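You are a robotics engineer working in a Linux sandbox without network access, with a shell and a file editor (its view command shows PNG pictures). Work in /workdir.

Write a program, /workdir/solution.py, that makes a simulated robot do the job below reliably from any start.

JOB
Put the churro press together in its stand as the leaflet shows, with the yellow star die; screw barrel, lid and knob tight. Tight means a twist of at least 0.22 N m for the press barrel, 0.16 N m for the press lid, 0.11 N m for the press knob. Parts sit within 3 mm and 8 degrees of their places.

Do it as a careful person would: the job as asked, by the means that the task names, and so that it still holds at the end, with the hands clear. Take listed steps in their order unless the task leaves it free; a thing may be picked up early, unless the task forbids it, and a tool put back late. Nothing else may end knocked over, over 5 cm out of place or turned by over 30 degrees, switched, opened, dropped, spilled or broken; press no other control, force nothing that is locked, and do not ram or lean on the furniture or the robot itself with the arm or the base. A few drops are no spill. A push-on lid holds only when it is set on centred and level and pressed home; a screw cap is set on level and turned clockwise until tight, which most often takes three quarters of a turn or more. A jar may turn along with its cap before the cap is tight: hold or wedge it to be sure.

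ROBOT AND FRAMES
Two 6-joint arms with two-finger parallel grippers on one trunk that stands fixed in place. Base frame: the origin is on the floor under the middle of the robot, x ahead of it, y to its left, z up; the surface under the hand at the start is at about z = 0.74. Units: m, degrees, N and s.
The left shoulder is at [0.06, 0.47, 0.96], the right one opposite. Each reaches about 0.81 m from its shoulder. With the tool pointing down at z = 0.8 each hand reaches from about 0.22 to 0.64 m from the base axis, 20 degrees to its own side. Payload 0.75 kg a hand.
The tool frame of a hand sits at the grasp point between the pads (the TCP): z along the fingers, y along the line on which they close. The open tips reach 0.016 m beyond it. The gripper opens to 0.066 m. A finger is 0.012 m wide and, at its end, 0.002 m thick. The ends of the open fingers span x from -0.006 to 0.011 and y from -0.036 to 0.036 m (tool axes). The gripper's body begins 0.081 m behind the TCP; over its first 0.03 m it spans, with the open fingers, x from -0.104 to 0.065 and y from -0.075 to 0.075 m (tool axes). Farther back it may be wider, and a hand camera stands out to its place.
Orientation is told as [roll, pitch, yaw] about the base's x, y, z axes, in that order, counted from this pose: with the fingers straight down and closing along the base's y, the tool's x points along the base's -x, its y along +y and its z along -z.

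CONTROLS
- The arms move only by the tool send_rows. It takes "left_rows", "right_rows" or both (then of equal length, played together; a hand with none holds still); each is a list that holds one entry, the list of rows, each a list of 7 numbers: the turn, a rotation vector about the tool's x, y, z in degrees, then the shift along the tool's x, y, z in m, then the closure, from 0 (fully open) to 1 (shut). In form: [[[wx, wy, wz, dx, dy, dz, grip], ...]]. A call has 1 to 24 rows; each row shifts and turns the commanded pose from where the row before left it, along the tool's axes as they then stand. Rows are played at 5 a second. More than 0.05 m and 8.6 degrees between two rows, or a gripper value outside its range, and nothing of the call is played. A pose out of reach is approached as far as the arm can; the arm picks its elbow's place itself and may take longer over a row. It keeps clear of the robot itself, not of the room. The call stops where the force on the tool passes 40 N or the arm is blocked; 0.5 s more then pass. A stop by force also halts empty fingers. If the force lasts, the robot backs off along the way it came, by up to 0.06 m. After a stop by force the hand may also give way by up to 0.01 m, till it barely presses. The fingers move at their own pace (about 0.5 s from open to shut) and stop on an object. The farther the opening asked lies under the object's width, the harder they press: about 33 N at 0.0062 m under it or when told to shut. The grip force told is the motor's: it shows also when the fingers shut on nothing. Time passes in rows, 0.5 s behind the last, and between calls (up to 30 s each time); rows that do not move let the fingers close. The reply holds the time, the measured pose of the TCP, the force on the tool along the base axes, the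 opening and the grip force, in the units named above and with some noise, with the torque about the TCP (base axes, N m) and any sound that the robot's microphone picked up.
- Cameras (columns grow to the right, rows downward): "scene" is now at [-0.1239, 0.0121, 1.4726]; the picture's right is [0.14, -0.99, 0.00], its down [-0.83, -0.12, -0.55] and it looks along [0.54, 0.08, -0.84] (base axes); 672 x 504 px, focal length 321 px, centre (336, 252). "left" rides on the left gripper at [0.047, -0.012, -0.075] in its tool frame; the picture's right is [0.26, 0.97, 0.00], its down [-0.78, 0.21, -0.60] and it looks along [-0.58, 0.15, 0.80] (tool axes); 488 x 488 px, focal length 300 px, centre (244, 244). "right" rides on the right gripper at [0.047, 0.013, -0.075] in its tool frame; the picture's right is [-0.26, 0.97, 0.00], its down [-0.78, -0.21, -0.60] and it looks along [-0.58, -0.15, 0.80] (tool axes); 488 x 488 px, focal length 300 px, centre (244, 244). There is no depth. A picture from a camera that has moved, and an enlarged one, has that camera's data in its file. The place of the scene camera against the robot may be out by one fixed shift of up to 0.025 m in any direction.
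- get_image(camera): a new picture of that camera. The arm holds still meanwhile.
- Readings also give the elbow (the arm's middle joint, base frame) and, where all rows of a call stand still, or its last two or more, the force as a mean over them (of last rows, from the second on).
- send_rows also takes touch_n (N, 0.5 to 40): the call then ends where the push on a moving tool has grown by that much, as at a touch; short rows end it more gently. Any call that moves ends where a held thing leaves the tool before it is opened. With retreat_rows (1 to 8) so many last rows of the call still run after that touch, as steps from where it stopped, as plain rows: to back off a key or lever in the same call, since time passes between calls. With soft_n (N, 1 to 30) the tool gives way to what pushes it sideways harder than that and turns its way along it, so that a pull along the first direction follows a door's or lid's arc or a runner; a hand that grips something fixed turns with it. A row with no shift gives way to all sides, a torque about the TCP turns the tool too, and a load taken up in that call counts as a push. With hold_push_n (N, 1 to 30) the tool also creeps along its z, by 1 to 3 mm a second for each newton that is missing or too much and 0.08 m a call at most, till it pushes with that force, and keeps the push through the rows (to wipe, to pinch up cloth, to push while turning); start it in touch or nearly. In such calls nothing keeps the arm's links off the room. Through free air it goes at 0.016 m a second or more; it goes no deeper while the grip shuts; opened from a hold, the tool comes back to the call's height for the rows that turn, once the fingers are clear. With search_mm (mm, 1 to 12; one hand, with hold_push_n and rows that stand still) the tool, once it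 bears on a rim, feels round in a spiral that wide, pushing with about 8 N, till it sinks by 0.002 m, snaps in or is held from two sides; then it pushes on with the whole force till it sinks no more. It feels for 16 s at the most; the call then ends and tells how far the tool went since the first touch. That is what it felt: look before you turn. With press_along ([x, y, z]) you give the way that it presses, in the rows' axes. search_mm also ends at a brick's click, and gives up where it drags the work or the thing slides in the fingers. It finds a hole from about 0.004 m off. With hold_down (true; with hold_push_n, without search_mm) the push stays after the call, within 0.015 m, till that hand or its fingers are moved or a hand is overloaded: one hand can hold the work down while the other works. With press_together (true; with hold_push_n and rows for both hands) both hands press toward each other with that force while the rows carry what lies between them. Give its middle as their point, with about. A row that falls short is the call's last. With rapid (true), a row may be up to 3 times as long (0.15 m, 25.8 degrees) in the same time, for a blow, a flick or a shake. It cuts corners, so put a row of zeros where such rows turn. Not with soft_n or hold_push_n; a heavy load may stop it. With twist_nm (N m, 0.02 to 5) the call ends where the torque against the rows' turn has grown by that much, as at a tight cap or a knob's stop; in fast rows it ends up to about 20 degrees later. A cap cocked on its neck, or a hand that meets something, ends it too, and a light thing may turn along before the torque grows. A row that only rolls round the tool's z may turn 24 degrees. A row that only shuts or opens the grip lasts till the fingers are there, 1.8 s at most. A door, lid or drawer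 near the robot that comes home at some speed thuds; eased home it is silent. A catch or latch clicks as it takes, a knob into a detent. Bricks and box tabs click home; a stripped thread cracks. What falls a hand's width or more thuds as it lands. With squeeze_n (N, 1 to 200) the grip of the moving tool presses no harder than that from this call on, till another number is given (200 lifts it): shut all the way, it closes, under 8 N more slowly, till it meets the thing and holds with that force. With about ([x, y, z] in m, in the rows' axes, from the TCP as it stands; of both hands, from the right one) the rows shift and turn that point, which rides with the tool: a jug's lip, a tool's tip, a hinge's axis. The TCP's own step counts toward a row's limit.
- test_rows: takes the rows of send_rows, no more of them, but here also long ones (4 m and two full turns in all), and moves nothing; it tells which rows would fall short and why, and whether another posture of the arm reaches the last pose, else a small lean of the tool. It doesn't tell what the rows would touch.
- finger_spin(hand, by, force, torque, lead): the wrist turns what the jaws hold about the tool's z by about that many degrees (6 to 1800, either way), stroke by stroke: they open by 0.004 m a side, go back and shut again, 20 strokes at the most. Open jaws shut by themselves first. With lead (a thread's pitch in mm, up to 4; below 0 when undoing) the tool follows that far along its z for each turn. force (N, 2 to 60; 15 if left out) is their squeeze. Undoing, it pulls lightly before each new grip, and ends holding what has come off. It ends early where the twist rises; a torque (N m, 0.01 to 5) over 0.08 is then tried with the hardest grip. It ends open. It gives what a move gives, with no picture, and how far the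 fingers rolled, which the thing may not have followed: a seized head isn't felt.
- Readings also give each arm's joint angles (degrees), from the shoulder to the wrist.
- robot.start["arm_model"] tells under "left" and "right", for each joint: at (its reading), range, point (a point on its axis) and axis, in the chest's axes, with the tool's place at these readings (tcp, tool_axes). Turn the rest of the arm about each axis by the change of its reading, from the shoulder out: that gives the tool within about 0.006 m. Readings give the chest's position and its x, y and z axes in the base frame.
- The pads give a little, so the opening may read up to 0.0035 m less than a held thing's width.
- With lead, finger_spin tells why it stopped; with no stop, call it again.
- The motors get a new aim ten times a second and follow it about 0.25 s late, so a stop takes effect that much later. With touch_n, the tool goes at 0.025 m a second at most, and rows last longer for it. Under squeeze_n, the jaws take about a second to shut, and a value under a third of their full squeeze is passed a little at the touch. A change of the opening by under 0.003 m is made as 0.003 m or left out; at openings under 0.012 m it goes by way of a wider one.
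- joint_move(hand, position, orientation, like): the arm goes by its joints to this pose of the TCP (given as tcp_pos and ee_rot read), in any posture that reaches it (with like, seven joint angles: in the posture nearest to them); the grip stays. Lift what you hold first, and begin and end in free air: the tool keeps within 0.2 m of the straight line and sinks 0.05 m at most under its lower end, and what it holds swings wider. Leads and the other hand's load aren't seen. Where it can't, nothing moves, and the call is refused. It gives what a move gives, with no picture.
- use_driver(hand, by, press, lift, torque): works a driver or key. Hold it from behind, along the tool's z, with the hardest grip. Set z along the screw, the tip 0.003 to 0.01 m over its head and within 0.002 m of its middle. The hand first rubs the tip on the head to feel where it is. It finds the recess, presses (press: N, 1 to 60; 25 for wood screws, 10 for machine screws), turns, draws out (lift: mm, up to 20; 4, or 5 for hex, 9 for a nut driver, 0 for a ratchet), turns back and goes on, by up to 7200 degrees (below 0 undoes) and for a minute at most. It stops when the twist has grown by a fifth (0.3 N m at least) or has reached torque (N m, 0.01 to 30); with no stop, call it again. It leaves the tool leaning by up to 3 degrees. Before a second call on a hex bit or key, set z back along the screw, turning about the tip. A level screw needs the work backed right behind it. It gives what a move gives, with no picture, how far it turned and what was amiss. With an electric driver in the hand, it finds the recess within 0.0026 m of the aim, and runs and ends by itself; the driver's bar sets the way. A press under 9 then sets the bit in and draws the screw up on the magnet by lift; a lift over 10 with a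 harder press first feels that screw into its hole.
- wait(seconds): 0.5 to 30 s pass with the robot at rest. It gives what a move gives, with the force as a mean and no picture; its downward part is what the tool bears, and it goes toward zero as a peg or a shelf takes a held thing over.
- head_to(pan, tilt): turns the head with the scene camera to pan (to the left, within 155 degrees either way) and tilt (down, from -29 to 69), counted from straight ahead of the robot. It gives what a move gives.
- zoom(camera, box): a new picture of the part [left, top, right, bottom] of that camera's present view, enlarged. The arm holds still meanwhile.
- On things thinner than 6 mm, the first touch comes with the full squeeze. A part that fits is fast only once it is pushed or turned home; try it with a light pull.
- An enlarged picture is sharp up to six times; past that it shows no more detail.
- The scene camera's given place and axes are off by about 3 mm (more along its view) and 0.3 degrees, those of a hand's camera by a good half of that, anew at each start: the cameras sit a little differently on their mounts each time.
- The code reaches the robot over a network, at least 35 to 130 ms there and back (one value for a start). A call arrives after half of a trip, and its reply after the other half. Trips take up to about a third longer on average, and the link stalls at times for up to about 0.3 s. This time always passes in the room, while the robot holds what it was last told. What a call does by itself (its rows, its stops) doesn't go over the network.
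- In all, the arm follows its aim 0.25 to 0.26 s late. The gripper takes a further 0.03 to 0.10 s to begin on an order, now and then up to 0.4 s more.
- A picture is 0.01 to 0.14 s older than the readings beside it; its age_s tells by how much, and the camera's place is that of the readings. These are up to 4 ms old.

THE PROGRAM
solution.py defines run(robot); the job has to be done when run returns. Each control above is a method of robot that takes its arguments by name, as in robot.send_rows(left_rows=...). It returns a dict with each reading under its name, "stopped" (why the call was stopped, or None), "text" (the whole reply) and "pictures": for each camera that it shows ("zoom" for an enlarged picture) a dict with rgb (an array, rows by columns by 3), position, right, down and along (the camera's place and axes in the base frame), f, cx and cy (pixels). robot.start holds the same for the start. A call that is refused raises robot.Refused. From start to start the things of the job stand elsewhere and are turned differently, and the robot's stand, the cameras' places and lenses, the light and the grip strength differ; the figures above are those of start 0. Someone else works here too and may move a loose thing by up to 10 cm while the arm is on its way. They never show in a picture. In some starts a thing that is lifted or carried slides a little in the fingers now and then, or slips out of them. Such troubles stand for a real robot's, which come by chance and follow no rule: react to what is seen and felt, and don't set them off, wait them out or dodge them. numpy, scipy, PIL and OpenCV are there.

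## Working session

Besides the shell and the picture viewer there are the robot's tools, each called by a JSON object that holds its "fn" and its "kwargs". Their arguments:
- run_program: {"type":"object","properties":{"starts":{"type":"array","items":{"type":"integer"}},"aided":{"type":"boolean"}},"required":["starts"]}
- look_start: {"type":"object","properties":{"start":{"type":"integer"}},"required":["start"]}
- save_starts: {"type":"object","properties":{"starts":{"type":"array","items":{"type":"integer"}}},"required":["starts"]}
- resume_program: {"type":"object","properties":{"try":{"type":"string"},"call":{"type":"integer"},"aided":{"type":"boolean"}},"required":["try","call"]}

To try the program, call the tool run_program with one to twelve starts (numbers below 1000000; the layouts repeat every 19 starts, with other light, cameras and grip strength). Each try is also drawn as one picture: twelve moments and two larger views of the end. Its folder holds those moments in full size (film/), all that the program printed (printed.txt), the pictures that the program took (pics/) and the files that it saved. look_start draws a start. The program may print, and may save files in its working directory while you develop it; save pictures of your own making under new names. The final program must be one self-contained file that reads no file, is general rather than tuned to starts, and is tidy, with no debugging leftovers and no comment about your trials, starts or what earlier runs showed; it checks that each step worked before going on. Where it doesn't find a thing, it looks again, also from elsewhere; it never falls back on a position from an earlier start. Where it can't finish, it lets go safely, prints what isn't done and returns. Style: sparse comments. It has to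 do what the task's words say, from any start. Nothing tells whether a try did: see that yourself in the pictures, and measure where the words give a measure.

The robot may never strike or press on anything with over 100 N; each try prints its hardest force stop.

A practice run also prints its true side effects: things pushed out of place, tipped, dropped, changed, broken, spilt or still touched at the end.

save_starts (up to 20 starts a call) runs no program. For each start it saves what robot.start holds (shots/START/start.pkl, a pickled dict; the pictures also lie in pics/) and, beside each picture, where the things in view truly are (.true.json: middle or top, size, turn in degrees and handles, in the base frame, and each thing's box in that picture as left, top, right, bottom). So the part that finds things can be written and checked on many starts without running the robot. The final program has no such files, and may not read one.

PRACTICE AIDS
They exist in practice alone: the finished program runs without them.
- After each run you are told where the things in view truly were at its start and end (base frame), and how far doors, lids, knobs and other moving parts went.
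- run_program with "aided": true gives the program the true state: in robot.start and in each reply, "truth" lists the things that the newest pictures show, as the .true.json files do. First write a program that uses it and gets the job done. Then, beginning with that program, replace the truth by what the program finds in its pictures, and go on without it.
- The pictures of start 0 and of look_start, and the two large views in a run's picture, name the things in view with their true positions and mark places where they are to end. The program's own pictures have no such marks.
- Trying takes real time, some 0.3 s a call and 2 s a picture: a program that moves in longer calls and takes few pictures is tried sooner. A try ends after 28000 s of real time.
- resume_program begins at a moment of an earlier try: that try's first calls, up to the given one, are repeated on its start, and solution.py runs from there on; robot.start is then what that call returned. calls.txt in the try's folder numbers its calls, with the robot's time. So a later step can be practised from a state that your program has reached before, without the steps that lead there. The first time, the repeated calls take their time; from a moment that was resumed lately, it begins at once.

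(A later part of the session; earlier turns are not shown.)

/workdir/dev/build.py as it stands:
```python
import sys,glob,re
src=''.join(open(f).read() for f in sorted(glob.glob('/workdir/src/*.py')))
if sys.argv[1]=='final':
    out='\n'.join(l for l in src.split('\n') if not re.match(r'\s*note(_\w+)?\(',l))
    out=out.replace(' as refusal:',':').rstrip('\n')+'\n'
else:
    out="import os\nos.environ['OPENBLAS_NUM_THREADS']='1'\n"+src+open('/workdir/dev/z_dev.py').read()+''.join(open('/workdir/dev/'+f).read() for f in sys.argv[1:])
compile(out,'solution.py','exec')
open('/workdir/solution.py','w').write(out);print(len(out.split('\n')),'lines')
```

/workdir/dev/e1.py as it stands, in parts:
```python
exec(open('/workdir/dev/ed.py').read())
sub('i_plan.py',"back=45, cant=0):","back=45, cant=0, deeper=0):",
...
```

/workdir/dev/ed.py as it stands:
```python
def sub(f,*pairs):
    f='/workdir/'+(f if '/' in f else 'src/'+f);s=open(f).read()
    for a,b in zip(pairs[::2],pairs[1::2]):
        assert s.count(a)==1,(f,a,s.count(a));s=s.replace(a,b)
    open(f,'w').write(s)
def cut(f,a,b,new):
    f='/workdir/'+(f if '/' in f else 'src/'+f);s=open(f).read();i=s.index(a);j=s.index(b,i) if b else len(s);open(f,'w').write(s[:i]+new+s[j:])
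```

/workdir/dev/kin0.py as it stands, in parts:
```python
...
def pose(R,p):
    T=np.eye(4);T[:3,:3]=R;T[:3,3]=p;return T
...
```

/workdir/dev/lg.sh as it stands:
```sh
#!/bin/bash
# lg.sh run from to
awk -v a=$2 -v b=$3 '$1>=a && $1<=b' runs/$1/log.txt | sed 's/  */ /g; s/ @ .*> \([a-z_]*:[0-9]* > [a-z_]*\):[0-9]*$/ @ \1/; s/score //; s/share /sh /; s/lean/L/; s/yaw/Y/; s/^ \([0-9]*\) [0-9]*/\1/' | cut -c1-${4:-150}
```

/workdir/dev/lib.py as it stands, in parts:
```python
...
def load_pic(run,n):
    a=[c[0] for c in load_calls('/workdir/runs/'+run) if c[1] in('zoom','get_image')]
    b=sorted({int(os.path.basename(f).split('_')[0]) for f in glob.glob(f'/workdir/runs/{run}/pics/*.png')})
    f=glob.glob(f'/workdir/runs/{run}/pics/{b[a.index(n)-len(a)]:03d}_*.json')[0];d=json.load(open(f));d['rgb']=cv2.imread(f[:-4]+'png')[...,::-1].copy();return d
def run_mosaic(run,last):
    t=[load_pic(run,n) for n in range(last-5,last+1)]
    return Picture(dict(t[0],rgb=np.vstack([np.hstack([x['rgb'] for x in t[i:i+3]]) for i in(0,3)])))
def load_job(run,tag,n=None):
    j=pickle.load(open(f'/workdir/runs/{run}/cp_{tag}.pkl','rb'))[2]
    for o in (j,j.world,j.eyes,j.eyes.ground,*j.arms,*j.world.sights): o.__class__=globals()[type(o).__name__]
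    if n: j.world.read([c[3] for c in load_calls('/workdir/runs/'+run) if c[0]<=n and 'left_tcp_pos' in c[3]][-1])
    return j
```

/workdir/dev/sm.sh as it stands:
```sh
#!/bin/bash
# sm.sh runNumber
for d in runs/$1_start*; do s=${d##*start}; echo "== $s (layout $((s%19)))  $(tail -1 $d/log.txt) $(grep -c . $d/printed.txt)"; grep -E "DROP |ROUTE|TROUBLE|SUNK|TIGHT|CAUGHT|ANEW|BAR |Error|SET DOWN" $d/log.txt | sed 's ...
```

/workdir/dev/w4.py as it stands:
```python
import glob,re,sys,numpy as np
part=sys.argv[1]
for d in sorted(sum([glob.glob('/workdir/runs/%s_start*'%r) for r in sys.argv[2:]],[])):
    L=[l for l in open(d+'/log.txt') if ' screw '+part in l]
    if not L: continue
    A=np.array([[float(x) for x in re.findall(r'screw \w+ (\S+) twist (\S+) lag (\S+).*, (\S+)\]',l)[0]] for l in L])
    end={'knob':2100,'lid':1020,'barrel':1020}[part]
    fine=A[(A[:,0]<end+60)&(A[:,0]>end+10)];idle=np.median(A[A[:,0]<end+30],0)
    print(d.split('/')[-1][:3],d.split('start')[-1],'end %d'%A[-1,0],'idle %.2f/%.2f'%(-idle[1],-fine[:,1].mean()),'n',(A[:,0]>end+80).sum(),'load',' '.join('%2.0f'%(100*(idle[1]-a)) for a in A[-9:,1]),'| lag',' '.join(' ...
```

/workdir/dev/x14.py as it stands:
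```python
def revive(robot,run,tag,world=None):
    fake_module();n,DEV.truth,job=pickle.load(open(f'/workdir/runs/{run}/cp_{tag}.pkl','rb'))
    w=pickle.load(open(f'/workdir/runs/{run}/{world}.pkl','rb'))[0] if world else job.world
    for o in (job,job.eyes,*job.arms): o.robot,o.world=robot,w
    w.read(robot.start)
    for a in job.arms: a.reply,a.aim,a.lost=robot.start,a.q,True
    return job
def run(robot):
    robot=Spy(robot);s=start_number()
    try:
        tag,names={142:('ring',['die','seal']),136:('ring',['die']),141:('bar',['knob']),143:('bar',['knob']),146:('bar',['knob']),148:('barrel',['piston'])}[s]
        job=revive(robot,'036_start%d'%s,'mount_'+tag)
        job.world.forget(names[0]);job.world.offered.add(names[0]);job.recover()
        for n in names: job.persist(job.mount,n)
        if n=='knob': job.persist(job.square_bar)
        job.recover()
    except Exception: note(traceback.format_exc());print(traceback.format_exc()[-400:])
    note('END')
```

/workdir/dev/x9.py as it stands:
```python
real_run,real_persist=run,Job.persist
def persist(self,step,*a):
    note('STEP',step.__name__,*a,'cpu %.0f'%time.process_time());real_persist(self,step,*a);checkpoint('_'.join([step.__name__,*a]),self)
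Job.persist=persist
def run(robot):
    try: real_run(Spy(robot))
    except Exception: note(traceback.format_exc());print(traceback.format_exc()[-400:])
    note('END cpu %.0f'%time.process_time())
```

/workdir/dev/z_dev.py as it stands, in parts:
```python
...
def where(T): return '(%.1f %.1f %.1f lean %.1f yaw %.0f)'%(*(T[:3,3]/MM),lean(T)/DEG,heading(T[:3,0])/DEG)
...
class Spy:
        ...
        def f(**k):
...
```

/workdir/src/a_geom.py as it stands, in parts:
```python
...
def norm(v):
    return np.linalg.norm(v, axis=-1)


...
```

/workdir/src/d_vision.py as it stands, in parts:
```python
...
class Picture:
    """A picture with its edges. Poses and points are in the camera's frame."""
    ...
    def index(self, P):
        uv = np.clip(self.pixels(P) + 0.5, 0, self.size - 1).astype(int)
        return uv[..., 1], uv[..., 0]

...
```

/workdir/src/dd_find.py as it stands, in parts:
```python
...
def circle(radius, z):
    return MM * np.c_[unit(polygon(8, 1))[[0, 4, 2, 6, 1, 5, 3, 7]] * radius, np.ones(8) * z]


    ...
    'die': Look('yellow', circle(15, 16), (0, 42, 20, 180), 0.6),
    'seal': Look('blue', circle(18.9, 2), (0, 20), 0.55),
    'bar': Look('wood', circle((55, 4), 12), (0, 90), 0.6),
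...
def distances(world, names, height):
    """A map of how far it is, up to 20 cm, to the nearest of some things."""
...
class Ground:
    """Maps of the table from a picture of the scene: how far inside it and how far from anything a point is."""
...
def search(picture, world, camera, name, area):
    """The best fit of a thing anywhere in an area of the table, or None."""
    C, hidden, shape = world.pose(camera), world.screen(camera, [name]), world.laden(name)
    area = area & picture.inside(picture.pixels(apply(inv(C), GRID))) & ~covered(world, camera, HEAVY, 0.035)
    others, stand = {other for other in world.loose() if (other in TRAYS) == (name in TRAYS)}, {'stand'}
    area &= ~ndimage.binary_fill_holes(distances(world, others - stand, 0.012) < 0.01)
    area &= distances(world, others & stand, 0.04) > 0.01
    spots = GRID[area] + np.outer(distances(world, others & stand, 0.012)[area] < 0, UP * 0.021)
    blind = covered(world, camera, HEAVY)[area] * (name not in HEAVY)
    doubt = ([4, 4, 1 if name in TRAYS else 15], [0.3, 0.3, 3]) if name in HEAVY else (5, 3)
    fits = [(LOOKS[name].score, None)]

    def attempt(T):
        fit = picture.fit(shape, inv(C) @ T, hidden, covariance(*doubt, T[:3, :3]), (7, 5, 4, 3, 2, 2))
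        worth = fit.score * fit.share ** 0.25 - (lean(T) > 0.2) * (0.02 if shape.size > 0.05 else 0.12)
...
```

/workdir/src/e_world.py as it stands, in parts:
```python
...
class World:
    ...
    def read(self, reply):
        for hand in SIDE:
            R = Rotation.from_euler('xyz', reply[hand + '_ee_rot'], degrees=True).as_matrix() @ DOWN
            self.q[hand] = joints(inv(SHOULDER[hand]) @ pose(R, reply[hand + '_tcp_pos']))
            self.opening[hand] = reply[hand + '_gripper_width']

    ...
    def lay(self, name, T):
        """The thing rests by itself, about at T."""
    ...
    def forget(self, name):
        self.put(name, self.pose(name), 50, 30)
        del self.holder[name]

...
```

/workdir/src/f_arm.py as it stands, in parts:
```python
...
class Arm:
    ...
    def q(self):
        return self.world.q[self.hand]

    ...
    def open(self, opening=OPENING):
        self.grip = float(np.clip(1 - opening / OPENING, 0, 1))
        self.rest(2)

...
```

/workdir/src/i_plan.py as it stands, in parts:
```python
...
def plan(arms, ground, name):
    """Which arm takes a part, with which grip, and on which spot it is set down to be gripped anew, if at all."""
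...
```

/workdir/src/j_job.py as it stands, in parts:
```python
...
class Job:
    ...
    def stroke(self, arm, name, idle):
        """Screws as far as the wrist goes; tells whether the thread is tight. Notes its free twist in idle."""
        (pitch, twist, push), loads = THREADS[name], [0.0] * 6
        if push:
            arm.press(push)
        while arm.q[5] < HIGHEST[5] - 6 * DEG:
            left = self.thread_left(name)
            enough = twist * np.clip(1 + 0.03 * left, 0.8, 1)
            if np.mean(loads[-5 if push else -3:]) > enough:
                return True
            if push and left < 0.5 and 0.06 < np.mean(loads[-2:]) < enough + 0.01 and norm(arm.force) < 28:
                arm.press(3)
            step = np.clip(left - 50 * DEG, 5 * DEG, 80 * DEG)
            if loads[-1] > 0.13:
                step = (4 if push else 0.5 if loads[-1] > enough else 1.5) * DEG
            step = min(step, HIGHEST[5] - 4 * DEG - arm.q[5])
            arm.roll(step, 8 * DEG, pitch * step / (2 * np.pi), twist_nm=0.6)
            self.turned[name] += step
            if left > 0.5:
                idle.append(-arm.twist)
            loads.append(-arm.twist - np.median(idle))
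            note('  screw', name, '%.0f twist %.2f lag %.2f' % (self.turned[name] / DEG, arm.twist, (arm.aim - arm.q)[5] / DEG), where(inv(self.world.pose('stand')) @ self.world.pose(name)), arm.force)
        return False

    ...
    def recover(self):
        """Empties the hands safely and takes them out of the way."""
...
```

View /workdir/v/a.png

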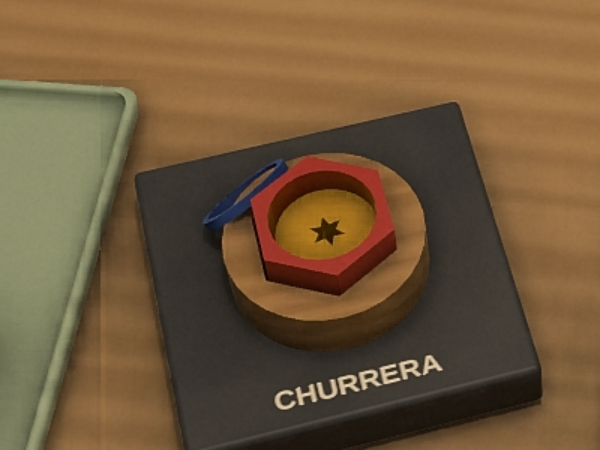

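```bash
cd /workdir && export OPENBLAS_NUM_THREADS=1 && python3 - <<'E'
exec(open('/workdir/dev/ed.py').read())
sub('dd_find.py',"area &= distances(world, others & stand, 0.04) > 0.01","area &= distances(world, others & stand, 0.04) > (-0.01 if name == 'seal' else 0.01)",
"circle(18.9, 2), (0, 20), 0.55","circle(18.9, 2), (0, 20, 45, 65), 0.55")
E
cat > dev/v3.py <<'E'
exec(open('/workdir/dev/lib.py').read())
run='044_start162'
for cam,last in [('scene',255),('left',261),('right',267),('right',272),('left',278),('left',284),('left',289)]:
    j=load_job(run,'mount_die',last);w=j.world
    w.forget('seal')
    if cam=='scene': P=run_mosaic(run,last);g=Ground(P,w)
    else:
        t=[load_pic(run,n) for n in range(last-3,last+1)]
        P=Picture(dict(t[0],rgb=np.vstack([np.hstack([x['rgb'] for x in t[i:i+2]]) for i in(0,2)])))
    t=time.time();f=search(P,w,cam,'seal',g.open)
    print(cam,f and (round(f.score,2),round(f.share,2),where(w.pose(cam)@f.T)),'%.1fs'%(time.time()-t))
    if f:
        w.lay('seal',w.pose(cam)@f.T)
        for a in j.arms: w.q[a.hand]=a.home
        try: plan(j.arms,g,'seal')
        except Trouble as e: print(e)
E
python3 dev/v3.py | tail -20
```

```text
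scene None 1.0s
left (np.float64(0.92), np.float64(0.99), '(359.3 182.9 783.5 lean 50.5 yaw 147)') 0.6s
   0     0 PLAN seal left tilt 0 cost 1.3 (direct 1.3, first 0.9 last 0.4) 0
right None 0.2s
right None 0.3s
left None 0.2s
left None 0.2s
left None 0.8s
```

```bash
cd /workdir && python3 - <<'E'
s=open('dev/x14.py').read()
i=s.index("        tag,names=");j=s.index("        for n in names")
s=s[:i]+"""        tag,names={162:('die',['seal','barrel']),163:('bar',['knob'])}[s]
        job=revive(robot,'044_start%d'%s,'mount_'+tag)
        job.world.forget(names[0]);job.world.offered.add('seal');job.recover()
"""+s[j:]
open('dev/x14.py','w').write(s)
E
python3 dev/build.py x14.py; grep -n STEP runs/044_start163/log.txt | tail -3
```

```text
2137 lines
860: 798  1068 STEP mount bar cpu 120
968: 899  1201 STEP mount knob cpu 141
1086:1051  1559 STEP recover cpu 356
```

{"fn": "resume_program", "kwargs": {"try": "044_start162", "call": 249, "aided": true}}

```text
start 162: the program ran to its end; ended at 754 s after 248 calls; force stops 0; side effects: none; picture: runs/045_start162/film.png
truly, at the start (base frame, m): press stand middle [0.341, 0.147, 0.765], turned -69.0 degrees; nozzle ring middle [0.383, 0.32, 0.758], turned -90.0 degrees; star die middle [0.293, 0.38, 0.758], turned -90.0 degrees; sealing ring middle [0.383, 0.43, 0.756], turned -90.0 degrees; press piston middle [0.208, -0.12, 0.838], turned -11.0 degrees; handle bar middle [0.226, 0.018, 0.748], turned -89.0 degrees; press barrel middle [0.317, -0.009, 0.768], turned 172.0 degrees; press lid middle [0.383, -0.1, 0.757], turned -90.0 degrees; press knob middle [0.42, -0.216, 0.759], turned 155.0 degrees; barrel tray middle [0.338, -0.1, 0.749], turned -90.0 degrees; flat die middle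 [0.293, 0.3, 0.758], turned -90.0 degrees; nozzle tray middle [0.338, 0.38, 0.749], turned -90.0 degrees; round die middle [0.293, 0.46, 0.758], turned -90.0 degrees; churro press leaflet middle [0.638, 0.14, 0.873], turned -90.0 degrees
truly, at the end (base frame, m): press stand middle [0.341, 0.147, 0.765], turned -69.0 degrees; nozzle ring middle [0.341, 0.147, 0.792], turned -132.0 degrees; star die middle [0.341, 0.147, 0.783], turned -38.0 degrees; sealing ring middle [0.341, 0.147, 0.794], turned 154.0 degrees; press piston middle [0.208, -0.12, 0.838], turned -11.0 degrees; handle bar middle [0.226, 0.018, 0.748], turned -89.0 degrees; press barrel middle [0.341, 0.147, 0.861], turned 117.0 degrees; press lid middle [0.383, -0.1, 0.757], turned -90.0 degrees; press knob middle [0.42, -0.216, 0.759], turned 155.0 degrees; round die middle [0.293, 0.46, 0.758], turned -90.0 degrees; nozzle tray middle [0.338, 0.38, 0.749], turned -90.0 degrees; flat die middle [0.293, 0.3, 0.758], turned -90.0 degrees; yellow t-shirt middle [0.591, 0.618, 0.777], its own corners (two of the hem, then the upper outer ends) [[0.588, 0.622, 0.769], [0.597, 0.613, 0.746], [0.612, 0.687, 0.746], [0.602, 0.538, 0.766]], the middle of its top edge [0.653, 0.622, 0.75], 21% lying open
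```

{"fn": "resume_program", "kwargs": {"try": "044_start163", "call": 899, "aided": true}}

```text
start 163: the program ran to its end; ended at 1805 s after 425 calls; force stops 0; side effects: none; picture: runs/046_start163/film.png
truly, at the start (base frame, m): press stand middle [0.577, 0.028, 0.765], turned 80.0 degrees; nozzle ring middle [0.533, 0.22, 0.758], turned -90.0 degrees; star die middle [0.375, 0.299, 0.75], turned 126.0 degrees; sealing ring middle [0.533, 0.33, 0.756], turned -90.0 degrees; press piston middle [0.581, -0.374, 0.838], turned 49.0 degrees; handle bar middle [0.438, -0.16, 0.754], turned -90.0 degrees; press barrel middle [0.56, -0.107, 0.811], turned -117.0 degrees; press lid middle [0.51, -0.233, 0.757], turned 108.0 degrees; press knob middle [0.362, -0.275, 0.753], turned -176.0 degrees; barrel tray middle [0.488, -0.2, 0.749], turned -90.0 degrees; flat die middle [0.443, 0.2, 0.758], turned -90.0 degrees; nozzle tray middle [0.488, 0.28, 0.749], turned -90.0 degrees
truly, at the end (base frame, m): press stand middle [0.338, 0.084, 0.765], turned 83.0 degrees; nozzle ring middle [0.338, 0.085, 0.792], turned -158.0 degrees; star die middle [0.338, 0.084, 0.783], turned 151.0 degrees; handle bar middle [0.337, 0.085, 0.97], turned 84.0 degrees; press barrel middle [0.338, 0.085, 0.861], turned -18.0 degrees; press lid middle [0.338, 0.085, 0.929], turned -7.0 degrees; press knob middle [0.338, 0.085, 0.991], turned -111.0 degrees; round die middle [0.444, 0.361, 0.758], turned -90.0 degrees; nozzle tray middle [0.489, 0.281, 0.749], turned -90.0 degrees
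```

```bash
cd /workdir && dev/sm.sh 046; dev/sm.sh 045; python3 dev/w4.py knob 046; rm -rf dev/src_old11; cp -r src dev/src_old11; cat dev/build.py; cat src/a_geom.py src/b_kin.py src/c_shapes.py
```

```text
== 163 (layout 11)   425  1805 END 0
42 relay;50 ROUTE relaxed 0.3 0.5;67 ROUTE relaxed 0.6 0.4;85 relay;138 knob -0.2;142 CAUGHT True;363 TIGHT knob;374 BAR askew -8.6;396 BAR askew 17.4;418 BAR askew 0.5;
== 162 (layout 10)   248   754 END 0
51 seal 1.4;103 relay;146 barrel -0.0;238 TIGHT barrel;
046 163 end 2356 idle 0.05/0.06 n 36 load  5  6 11  8 11 17 14 16 10 | lag 10  7 11 10  7 Fz 20
import sys,glob,re
src=''.join(open(f).read() for f in sorted(glob.glob('/workdir/src/*.py')))
if sys.argv[1]=='final':
    out='\n'.join(l for l in src.split('\n') if not re.match(r'\s*note(_\w+)?\(',l))
    out=out.replace(' as refusal:',':').rstrip('\n')+'\n'
else:
    out="import os\nos.environ['OPENBLAS_NUM_THREADS']='1'\n"+src+open('/workdir/dev/z_dev.py').read()+''.join(open('/workdir/dev/'+f).read() for f in sys.argv[1:])
compile(out,'solution.py','exec')
open('/workdir/solution.py','w').write(out);print(len(out.split('\n')),'lines')
"""Assembles the churro press with two arms, guided by edge models of its parts."""
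import math
from collections import Counter, namedtuple
from copy import copy
from functools import cached_property
from itertools import product

import cv2
import numpy as np
from scipy import ndimage
from scipy.linalg import block_diag
from scipy.spatial import ConvexHull
from scipy.spatial.distance import cdist
from scipy.spatial.transform import Rotation

MM = 1e-3
DEG = np.pi / 180
TABLE = 0.74
UP = np.array([0.0, 0.0, 1.0])
DOWN = np.diag([-1.0, 1.0, -1.0])
SIDE = {'left': 1, 'right': -1}
OTHER = {'left': 'right', 'right': 'left'}


class Trouble(Exception):
    """A step did not work out."""


# ---------------------------------------------------------------- geometry

def rot(v):
    return cv2.Rodrigues(np.asarray(v, float))[0]


def rotvec(R):
    return Rotation.from_matrix(R).as_rotvec()


def rx(a):
    return rot([a, 0, 0])


def ry(a):
    return rot([0, a, 0])


def rz(a):
    return rot([0, 0, a])


def pose(R=np.eye(3), p=(0, 0, 0)):
    T = np.eye(4)
    T[:3, :3], T[:3, 3] = R, p
    return T


def inv(T):
    return pose(T[:3, :3].T, -T[:3, :3].T @ T[:3, 3])


def apply(T, P):
    return np.asarray(P) @ T[:3, :3].T + T[:3, 3]


def shifted(T, d):
    return pose(T[:3, :3], T[:3, 3] + d)


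def nudged(T, d):
    """T moved in its own axes by d = (shift, rotation vector)."""
    return T @ pose(rot(d[3:]), d[:3])


def offset(A, B):
    """The d with nudged(A, d) == B."""
    D = inv(A) @ B
    return np.concatenate([D[:3, 3], rotvec(D[:3, :3])])


def norm(v):
    return np.linalg.norm(v, axis=-1)


def unit(v):
    v = np.asarray(v, float)
    return v / np.maximum(norm(v), 1e-12)[..., None]


def wrap(a, period=2 * np.pi):
    return (a + period / 2) % period - period / 2


def heading(v):
    return np.arctan2(v[1], v[0])


def swing(a, b):
    """The least rotation that takes direction a to b."""
    c = np.cross(a, b)
    axis = unit(c) if norm(c) > 1e-9 else unit(np.cross(a, [0.6, 0.8, 0.0]))
    return rot(axis * np.arctan2(norm(c), np.dot(a, b)))


def lean(T):
    return np.arccos(np.clip(T[2, 2], -1, 1))


def levelled(T):
    return pose(swing(T[:3, 2], UP) @ T[:3, :3], T[:3, 3])


def blend(A, B, t):
    R = A[:3, :3] @ rot(t * rotvec(A[:3, :3].T @ B[:3, :3]))
    return pose(R, A[:3, 3] + t * (B[:3, 3] - A[:3, 3]))


def skew(v):
    return np.cross(np.eye(3), np.asarray(v)[..., None, :])


def adjoint(T):
    """Carries a small motion from the axes of T to those of its parent."""
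    A = np.kron(np.eye(2), T[:3, :3])
    A[:3, 3:] = skew(T[:3, 3]) @ T[:3, :3]
    return A


# -------------------------------------------------------------- kinematics

SHOULDER = {hand: pose(p=[0.06, 0.47 * s, 0.96]) for hand, s in SIDE.items()}
LINKS = np.array([[0, 0, 0], [0, 0, 0], [0.05955, 0, 0.3], [0.2, 0, 0], [0.1, 0, 0], [0.1047, 0, 0]])
AXES = np.eye(3)[[2, 1, 1, 0, 1, 0]]
TURNS = skew(AXES)
FLANGE = pose(ry(np.pi / 2), [0.095, 0, 0])
LOWEST = np.radians([-150, -60, 30, -160, 12, -166])
HIGHEST = np.radians([150, 66, 168, 160, 118, 166])
OPENING = 0.066
FINGERTIP = 0.016
FINGER = MM * np.array([[x, y, z] for z, xs, thick in ((16, (-6, 7), 2), (-45, (-22, 22), 23), (-82, (-22, 22), 26))
                        for x in xs for y in (0, thick)])
MOUNT = {hand: pose(Rotation.from_matrix([[0.2535 * s, -0.777, -0.5765],
                                          [0.967, 0.204 * s, 0.151 * s],
                                          [0.0, -0.596, 0.803]]).as_matrix(), [0.0476, -0.0125 * s, -0.0758])
         for hand, s in SIDE.items()}


def frames(q):
    """The six joints' frames and the tool's, seen from the shoulder."""
    q = (np.asarray(q) - [0, 0, np.pi / 2, 0, 0, 0])[..., None, None]
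    A = np.zeros(q.shape[:-2] + (4, 4))
    A[..., :3, :3] = np.eye(3) + np.sin(q) * TURNS + (1 - np.cos(q)) * (TURNS @ TURNS)
    A[..., :3, 3], A[..., 3, 3] = LINKS, 1
    F = [A[..., 0, :, :]]
    for i in range(1, 6):
        F.append(F[-1] @ A[..., i, :, :])
    return np.stack(F + [F[-1] @ FLANGE], -3)


def joints(T):
    """The joint angles that give tool poses T, seen from the shoulder."""
    upper, bend, fore = norm(LINKS[2]), np.arctan2(LINKS[2, 0], LINKS[2, 2]), 0.3
    x, y, z = np.moveaxis(T[..., :3, 3] - (LINKS[5, 0] + FLANGE[0, 3]) * T[..., :3, 2], -1, 0)
    span = np.sqrt(x * x + y * y + z * z)
    rise = np.arccos(np.clip((upper ** 2 + span ** 2 - fore ** 2) / (2 * upper * span), -1, 1))
    elbow = np.arccos(np.clip((span ** 2 - upper ** 2 - fore ** 2) / (2 * upper * fore), -1, 1))
    q = np.stack([np.arctan2(y, x), np.arctan2(np.hypot(x, y), z) - rise - bend, elbow + bend] + 3 * [0 * x], -1)
    M = np.swapaxes(frames(q)[..., 2, :3, :3], -1, -2) @ T[..., :3, :3] @ FLANGE[:3, :3].T
    q[..., 3] = np.arctan2(M[..., 1, 0], -M[..., 2, 0])
    q[..., 4] = np.arccos(np.clip(M[..., 0, 0], -1, 1))
    q[..., 5] = np.arctan2(M[..., 0, 1], M[..., 0, 2])
    return q


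def leeway(q):
    """How far the joints are from their limits; below 0 where a pose is out of reach."""
    return np.minimum(q - LOWEST, HIGHEST - q).min(-1)


def jacobian(F, point):
    axes = np.einsum('ijk,ik->ij', F[:6, :3, :3], AXES)
    return np.c_[np.cross(axes, point - F[:6, :3, 3]), axes].T


def hand_balls(opening):
    """Balls (x, y, z, radius) that cover the gripper, in the tool's frame."""
    tip, root = FINGER[:4], FINGER[4:8]
    corners = np.array([tip + t * (root - tip) for t in (0, 0.07, 0.15, 0.25, 0.37, 0.5, 0.65, 0.82, 1, 1.2)])
    finger = np.concatenate([corners, (corners[:, :2] + corners[:, 2:]) / 2], 1).reshape(-1, 3)
    finger = np.c_[finger + [0, opening / 2, 0], np.zeros(len(finger))]
    rail = [[x, y, -0.1, 0.022] for x in (-0.014, 0.014) for y in np.linspace(-0.058, 0.058, 6)]
    housing = [[x, y, -0.103, 0.026] for x in (-0.082, -0.055, -0.03, 0.043) for y in (-0.025, 0, 0.025)]
    rest = [[0.05, 0, -0.085, 0.028], [-0.07, 0, -0.135, 0.04], [0, 0, -0.14, 0.05], [0, 0, -0.19, 0.045]]
    return np.vstack([finger, finger * [1, -1, 1, 1], rail, housing, rest])


def arm_balls(F, balls):
    """The hand's balls and those of the links, for arms with frames F."""
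    T = F[..., -1, :, :]
    hand = balls[:, :3] @ np.swapaxes(T[..., :3, :3], -1, -2) + T[..., None, :3, 3]
    shoulder, elbow, wrist = (F[..., i, None, :3, 3] for i in (1, 2, 4))
    t = np.linspace(0, 1, 8)[:, None]
    centres = np.concatenate([hand, elbow + t * (wrist - elbow), elbow + t[1:4] * (shoulder - elbow)], -2)
    return centres, np.r_[balls[:, 3], np.full(11, 0.042)]


# ------------------------------------------------------------------ shapes

def polygon(sides, flats):
    a = (np.arange(sides) + 0.5) * 2 * np.pi / sides
    return np.stack([np.cos(a), np.sin(a)], 1) * flats / 2 / np.cos(np.pi / sides)


def rectangle(x, y):
    return np.array([[x, y], [-x, y], [-x, -y], [x, -y]]) / 2


def faces(section):
    out = unit((np.roll(section, -1, 0) - section)[:, ::-1] * [1, -1])
    return out, (out * section).sum(1)


def outside(section, P):
    """How far points lie outside a section (a radius or a convex polygon)."""
    if np.ndim(section) == 0:
        return np.hypot(P[:, 0], P[:, 1]) - section
    out, reach = faces(section)
    return (P[:, :2] @ out.T - reach).max(1)


def crossing(section, o, d, grow):
    """Where rays o + t d enter and leave an endless prism."""
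    if np.ndim(section) == 0:
        a = np.maximum((d * d).sum(1), 1e-12)
        b = (o * d).sum(1) / a
        root = np.sqrt(np.maximum(b * b - ((o * o).sum(1) - (section + grow) ** 2) / a, 0))
        return -b - root, -b + root
    out, reach = faces(section)
    rate = d @ out.T + 1e-12
    t = (reach + grow - o @ out.T) / rate
    return np.where(rate < 0, t, -9).max(1), np.where(rate > 0, t, 9).min(1)


class Shape:
    """A stack of hollow prisms along z, with the edges that show in pictures. Given in mm."""

    def __init__(self):
        self.solids = []
        self.edges = np.zeros((0, 13))

    def solid(self, section, z0, z1, hole=None):
        self.solids.append((section * MM, z0 * MM, z1 * MM, None if hole is None else hole * MM))
        self.height = max(solid[2] for solid in self.solids)
        self.radius = max(np.max(norm(np.atleast_1d(solid[0]))) for solid in self.solids)
        self.middle, self.size = UP * self.height / 2, np.hypot(self.radius, self.height / 2)
        return self

    def edge(self, P, along, radius=0, first=0, second=0):
        """Points of an edge, rounded by radius between the normals of its two faces."""
        columns = [P * MM, along + 0 * P, first + 0 * P, second + 0 * P, np.full((len(P), 1), radius * MM)]
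        self.edges = np.vstack([self.edges, np.hstack(columns)])
        return self

    def rim(self, section, z, n, radius=0):
        if np.ndim(section) == 0:
            a = np.linspace(0, 2 * np.pi, n, endpoint=False)
            out = np.stack([np.cos(a), np.sin(a), 0 * a], 1)
            return self.edge(out * (section - radius) + UP * (z - radius), np.cross(UP, out), radius, out, UP)
        corners = np.c_[section, np.full(len(section), z)]
        t = np.linspace(0.07, 0.93, n)[:, None]
        for A, B in zip(corners, np.roll(corners, -1, 0)):
            out = unit(np.cross(B - A, UP))
            self.edge(A + t * (B - A) - radius * (out + UP), unit(B - A), radius, out, UP)
        return self

    def wall(self, section, z0, z1, n):
        Z = np.linspace(z0, z1, n + 2)[1:-1, None] * UP
        if np.ndim(section) == 0:
            return self.edge(Z, UP, section).edge(Z, -UP, section)
        for corner in section:
            self.edge(Z + [*corner, 0], UP)
        return self

    def distance(self, P):
        least = np.full(len(P), 9.0)
        for section, z0, z1, hole in self.solids:
            side = outside(section, P) if hole is None else np.maximum(outside(section, P), -outside(hole, P))
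            end = np.maximum(z0 - P[:, 2], P[:, 2] - z1)
            least = np.minimum(least, np.where((side > 0) & (end > 0), np.hypot(side, end), np.maximum(side, end)))
        return least

    def hides(self, P, eye, grow=-0.15 * MM):
        d = eye - P
        hidden = np.zeros(len(P), bool)
        for section, z0, z1, hole in self.solids:
            a, b = crossing(section, P[:, :2], d[:, :2], grow)
            t = (np.array([[z0 - grow], [z1 + grow]]) - P[:, 2]) / (d[:, 2] + 1e-12)
            a, b = np.maximum(np.maximum(a, t.min(0)), 0), np.minimum(np.minimum(b, t.max(0)), 1)
            hit = b > a
            if hole is not None:
                c, e = crossing(hole, P[:, :2], d[:, :2], -grow)
                hit &= (c > a) | (e < b)
            hidden |= hit
        return hidden

    def outline(self, eye):
        """The edge points that show from eye, and their directions."""
        P, along, first, second, radius = np.split(self.edges, [3, 6, 9, 12], 1)
        view = eye - P
        view = view - along * (view * along).sum(1)[:, None]
        n = unit(np.cross(along, view))
        n *= np.where((n * (first + second)).sum(1) < 0, -1, 1)[:, None]
        s = np.minimum(radius / np.maximum(norm(view), 1e-9)[:, None], 1)
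        n = n * np.sqrt(1 - s * s) + unit(view) * s
        P = P + radius * n
        ok = (radius[:, 0] == 0) | (((n * first).sum(1) >= 0) & ((n * second).sum(1) >= 0))
        ok &= ~self.hides(P, eye)
        return P[ok], along[ok]

    def skin(self):
        """Points all over the outside."""
        rings = []
        for section, z0, z1, _ in self.solids:
            if np.ndim(section) == 0:
                round_it = unit(polygon(16, 1)) * section
            else:
                round_it = np.vstack([section + t * (np.roll(section, 1, 0) - section) for t in np.arange(6) / 6])
            for z in np.linspace(z0, z1, 2 + int((z1 - z0) / 0.025)):
                rings.append(np.c_[round_it, np.full(len(round_it), z)])
        return np.vstack(rings)


def model_parts():
    nut, socket, plank = polygon(6, 51), polygon(6, 52.15), rectangle(119.7, 21.8)
    return {
        'stand': Shape().solid(rectangle(137.2, 137.2), 0, 26.6).solid(40, 27, 39.75, 15.7)
        .solid(40, 38.75, 50.6, socket).rim(rectangle(140, 140), 28, 20, 4).rim(40, 50.6, 64).rim(40, 28, 64)
        .wall(40, 28, 50.6, 8).rim(socket, 50.6, 12).rim(socket, 39.75, 12).rim(15.7, 39.75, 40).rim(15.7, 28, 40),
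        'ring': Shape().solid(nut, 0, 2.9, 13.9).solid(nut, 0, 23.8, 21.06).rim(nut, 23.8, 12).rim(nut, 0, 12)
        .wall(nut, 0, 23.8, 8).rim(21.06, 23.8, 64).rim(13.9, 2.9, 40).rim(13.9, 0, 40).rim(21.06, 2.9, 40),
        'die': Shape().solid(20.4, 9.7, 17.8).solid(9.5, 0, 17.8).rim(20.4, 17.8, 64).rim(20.4, 9.7, 64)
        .wall(20.4, 9.7, 17.8, 3).rim(9.5, 0, 32).rim(11, 9.7, 24),
        'seal': Shape().solid(20.35, 0, 3.7, 17.43).rim(20.35, 3.7, 64).rim(20.35, 0, 64).rim(17.43, 3.7, 64)
        .rim(17.43, 0, 64),
        'barrel': Shape().solid(20.5, 0, 12).solid(21.47, 10, 105).solid(21.47, 10, 129.7, 19)
        .solid(23.55, 116, 128, 19).rim(19, 129.7, 64).rim(22.6, 129.7, 64).wall(23.55, 116, 128, 5)
        .wall(21.47, 12, 116, 30).rim(20.5, 0, 64).rim(17.6, 0, 64).rim(21.5, 115.5, 64),
        'piston': Shape().solid(16.9, 0, 16.3).solid(5.3, 0, 170.5).solid(2.92, 0, 194.7).rim(16.9, 16.3, 64)
        .rim(16.9, 0, 64).wall(16.9, 0, 16.3, 8).wall(5.3, 16.3, 170.5, 60).rim(5.3, 170.5, 24)
        .wall(2.92, 170.5, 194.7, 22).rim(2.92, 195.6, 32, 0.9).rim(5.3, 16.3, 24),
        'lid': Shape().solid(27.9, 0, 13.5, 6.42).solid(11.9, 12.5, 21.5, 6.42).rim(27.9, 13.5, 64).rim(27.9, 0, 64)
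        .wall(27.9, 0, 13.5, 4).rim(11.9, 21.5, 40).rim(11.9, 13.5, 40).rim(6.42, 21.5, 32),
        'bar': Shape().solid(plank, 0, 15.5, 3.55).rim(plank, 15.5, 20).rim(plank, 0, 20).wall(plank, 0, 15.5, 4)
        .rim(3.55, 15.5, 24),
        'knob': Shape().solid(14.1, 14.1, 23.4).solid(14.85, 14.1, 22).solid(9.4, 0, 16).rim(14.85, 24.2, 64, 2.2)
        .rim(14.85, 14.1, 64).wall(14.85, 14.1, 22, 4).rim(9.4, 0, 40).wall(9.4, 0, 14.1, 5),
    }


def model_others(die):
    tray = Shape().solid(rectangle(256, 196), 0, 4).solid(rectangle(257, 197), 0, 11, rectangle(250, 190))
    tray.rim(rectangle(259, 199), 12, 30, 2.5).rim(rectangle(249, 189), 11, 14).rim(rectangle(257, 197), 0, 20)
    holders = {name: Shape().solid(r, 0, z, hole).rim(r, z, 48).rim(hole, z, 48).rim(r, 0, 48).rim(hole, 0, 48)
               for name, r, hole, z in (('piston holder', 22.8, 18.8, 12), ('die holder', 15.2, 12.2, 12))}
    return {'tray': tray, 'second tray': tray, 'green die': die, 'white die': die, **holders}


SHAPES = model_parts()
SHAPES.update(model_others(SHAPES['die']))
SYMMETRY = {'stand': 180, 'ring': 60, 'bar': 180, 'tray': 180, 'second tray': 180}
TALL = ('barrel', 'piston')
TRAYS = ('tray', 'second tray')
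HEAVY = ('stand', *TRAYS)
ROUGH = ('piston holder', 'die holder', *TRAYS)
```

View /workdir/runs/046_start163/film.png

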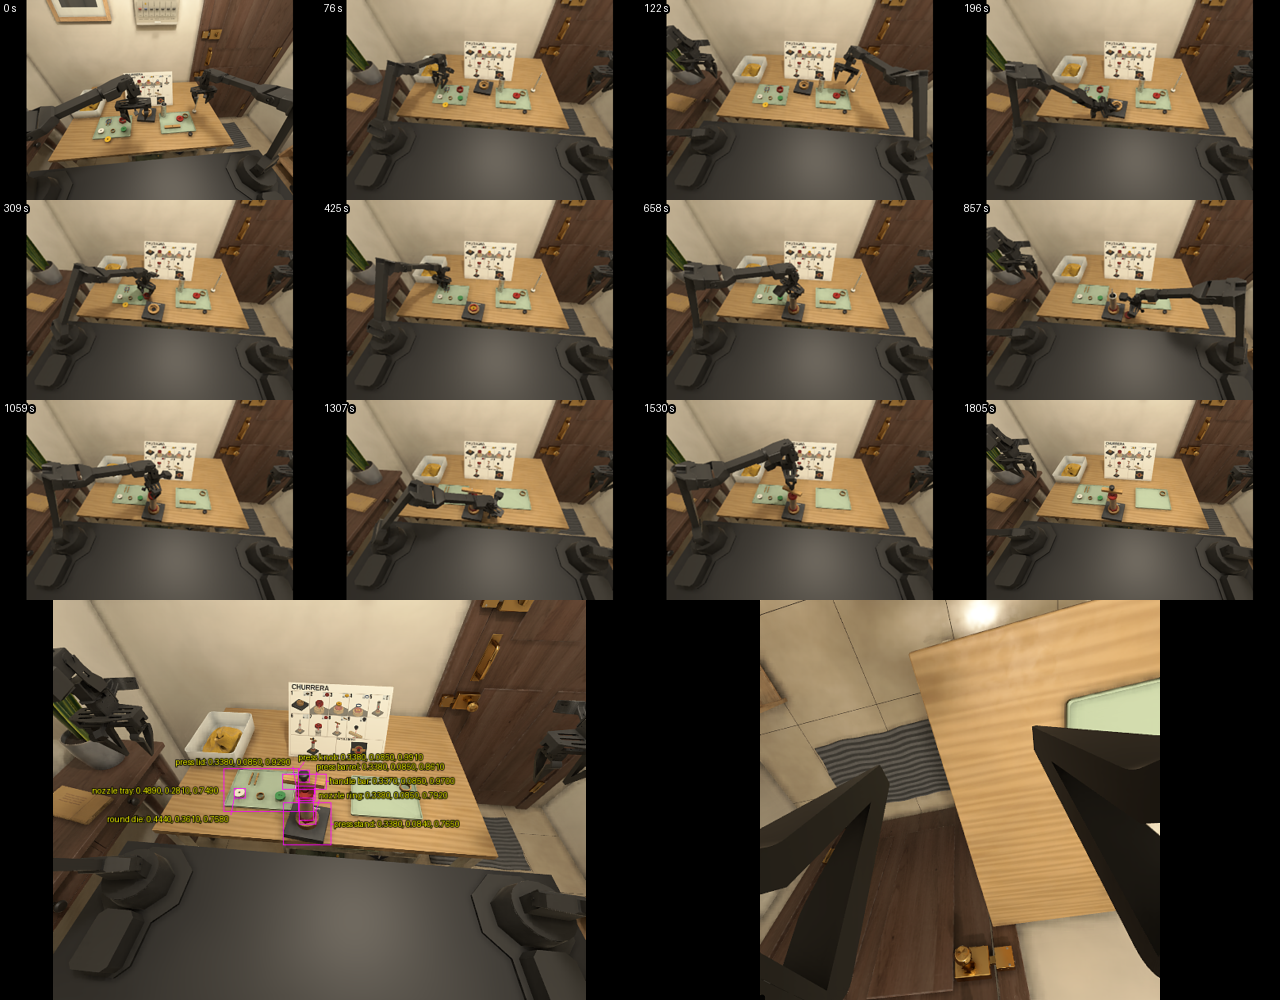

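```bash
cd /workdir && dev/lg.sh 046_start163 290 363 120 | grep -v "line up\|lower" | sed 's/screw knob //; s/ (.*)//' | tail -48
```

```text
294 2145 twist -0.05 lag -0.00 [-1.2, 1.7, 4.1]
295 2150 twist -0.08 lag 0.31 [10.5, -14.4, 15.5]
296 2155 twist -0.03 lag 0.40 [2.1, -3.7, 6.3]
297 2160 twist -0.05 lag 0.25 [0.7, -0.9, 5.8]
298 2165 twist -0.09 lag 0.28 [9.6, -12.4, 14.5]
299 2170 twist -0.09 lag 0.59 [8.4, -11.4, 13.1]
300 2175 twist -0.07 lag 0.35 [9.2, -11.6, 12.9]
301 2180 twist -0.06 lag 0.35 [10.2, -14.0, 14.9]
302 2185 twist -0.06 lag 0.05 [5.8, -9.2, 10.4]
303 2190 twist -0.11 lag 0.39 [8.3, -12.1, 13.2]
304 2194 twist -0.12 lag 0.49 [3.3, -3.0, 8.4]
310 see knob left 0.95 sh 1.00 chi 1.1 [ 0.09 -1.21 0.05 0.31 0.12 0.00]
310 REGRIP knob TRUE@310 [0.337, 0.085, 0.991] y-139 t0
321 CLOSED knob 28.5 25.4 [-0.65 -0.62 0.06 0.42 0.16 -0.37]
323 2199 twist -0.07 lag 0.65 [4.4, -7.0, 8.2]
324 2204 twist -0.10 lag 0.59 [2.1, -2.8, 4.9]
325 2209 twist -0.07 lag 0.59 [5.5, -8.6, 9.1]
326 2214 twist -0.08 lag 0.57 [-1.4, 1.2, 4.3]
327 2219 twist -0.10 lag 0.56 [-0.2, -0.5, 4.4]
328 2224 twist -0.06 lag 0.38 [-0.9, 0.5, 3.8]
329 2229 twist -0.05 lag 0.59 [-0.6, -0.6, 5.1]
330 2234 twist -0.13 lag 0.61 [0.0, -0.2, 5.3]
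331 2239 twist -0.09 lag 0.72 [-1.0, 1.5, 3.2]
332 2244 twist -0.07 lag 0.74 [0.0, -0.5, 4.6]
333 2249 twist -0.04 lag 0.75 [3.2, -5.1, 7.0]
334 2254 twist -0.13 lag 0.54 [3.2, -4.7, 7.5]
335 2259 twist -0.08 lag 0.67 [0.1, -0.3, 3.8]
336 2264 twist -0.08 lag 0.48 [5.1, -8.1, 7.8]
337 2269 twist -0.06 lag 0.51 [4.5, -7.3, 8.3]
338 2274 twist -0.09 lag 0.50 [3.9, -7.2, 8.6]
339 2279 twist -0.06 lag 0.40 [5.3, -8.2, 9.7]
340 2284 twist -0.09 lag 0.63 [6.3, -8.6, 10.5]
341 2289 twist -0.08 lag 0.64 [-0.5, -0.2, 4.7]
342 2294 twist -0.12 lag 0.47 [1.7, -2.5, 6.8]
343 2299 twist -0.08 lag 0.46 [4.2, -5.2, 7.2]
344 2304 twist -0.12 lag 0.64 [3.3, -5.7, 7.9]
345 2309 twist -0.07 lag 0.43 [-4.3, 3.5, 4.0]
346 2314 twist -0.15 lag 0.54 [6.6, -7.4, 12.0]
347 2319 twist -0.10 lag 0.60 [3.1, -4.9, 9.0]
349 2324 twist -0.11 lag 0.48 [1.7, -2.9, 10.1]
350 2329 twist -0.16 lag 0.68 [3.0, -4.3, 11.4]
352 2334 twist -0.13 lag 0.66 [5.6, -8.8, 16.3]
354 2339 twist -0.16 lag 0.83 [5.9, -9.6, 20.1]
356 2344 twist -0.22 lag 0.70 [9.2, -16.4, 23.9]
357 2348 twist -0.19 lag 0.92 [3.0, -4.8, 19.4]
358 2352 twist -0.21 lag 0.82 [4.1, -5.9, 19.6]
359 2356 twist -0.15 lag 0.70 [3.8, -6.0, 19.1]
363 TIGHT knob idle 0.05
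```

```bash
cd /workdir && python3 - <<'E'
exec(open('/workdir/dev/ed.py').read())
sub('j_job.py',"""            if push and left < 0.5 and 0.06 < np.mean(loads[-2:]) < enough + 0.01 and norm(arm.force) < 28:
""","""            load = np.mean(loads[-2:])
            if push and left < 0.5 and load < enough + 0.01 and norm(arm.force) < (28 if load > 0.06 else 12):
""")
E
python3 dev/build.py x9.py; python3 -c "print([(s,s%19) for s in [171,173,174,175,177,178,182,183,184,185,186,189]])"
```

```text
2128 lines
[(171, 0), (173, 2), (174, 3), (175, 4), (177, 6), (178, 7), (182, 11), (183, 12), (184, 13), (185, 14), (186, 15), (189, 18)]
```

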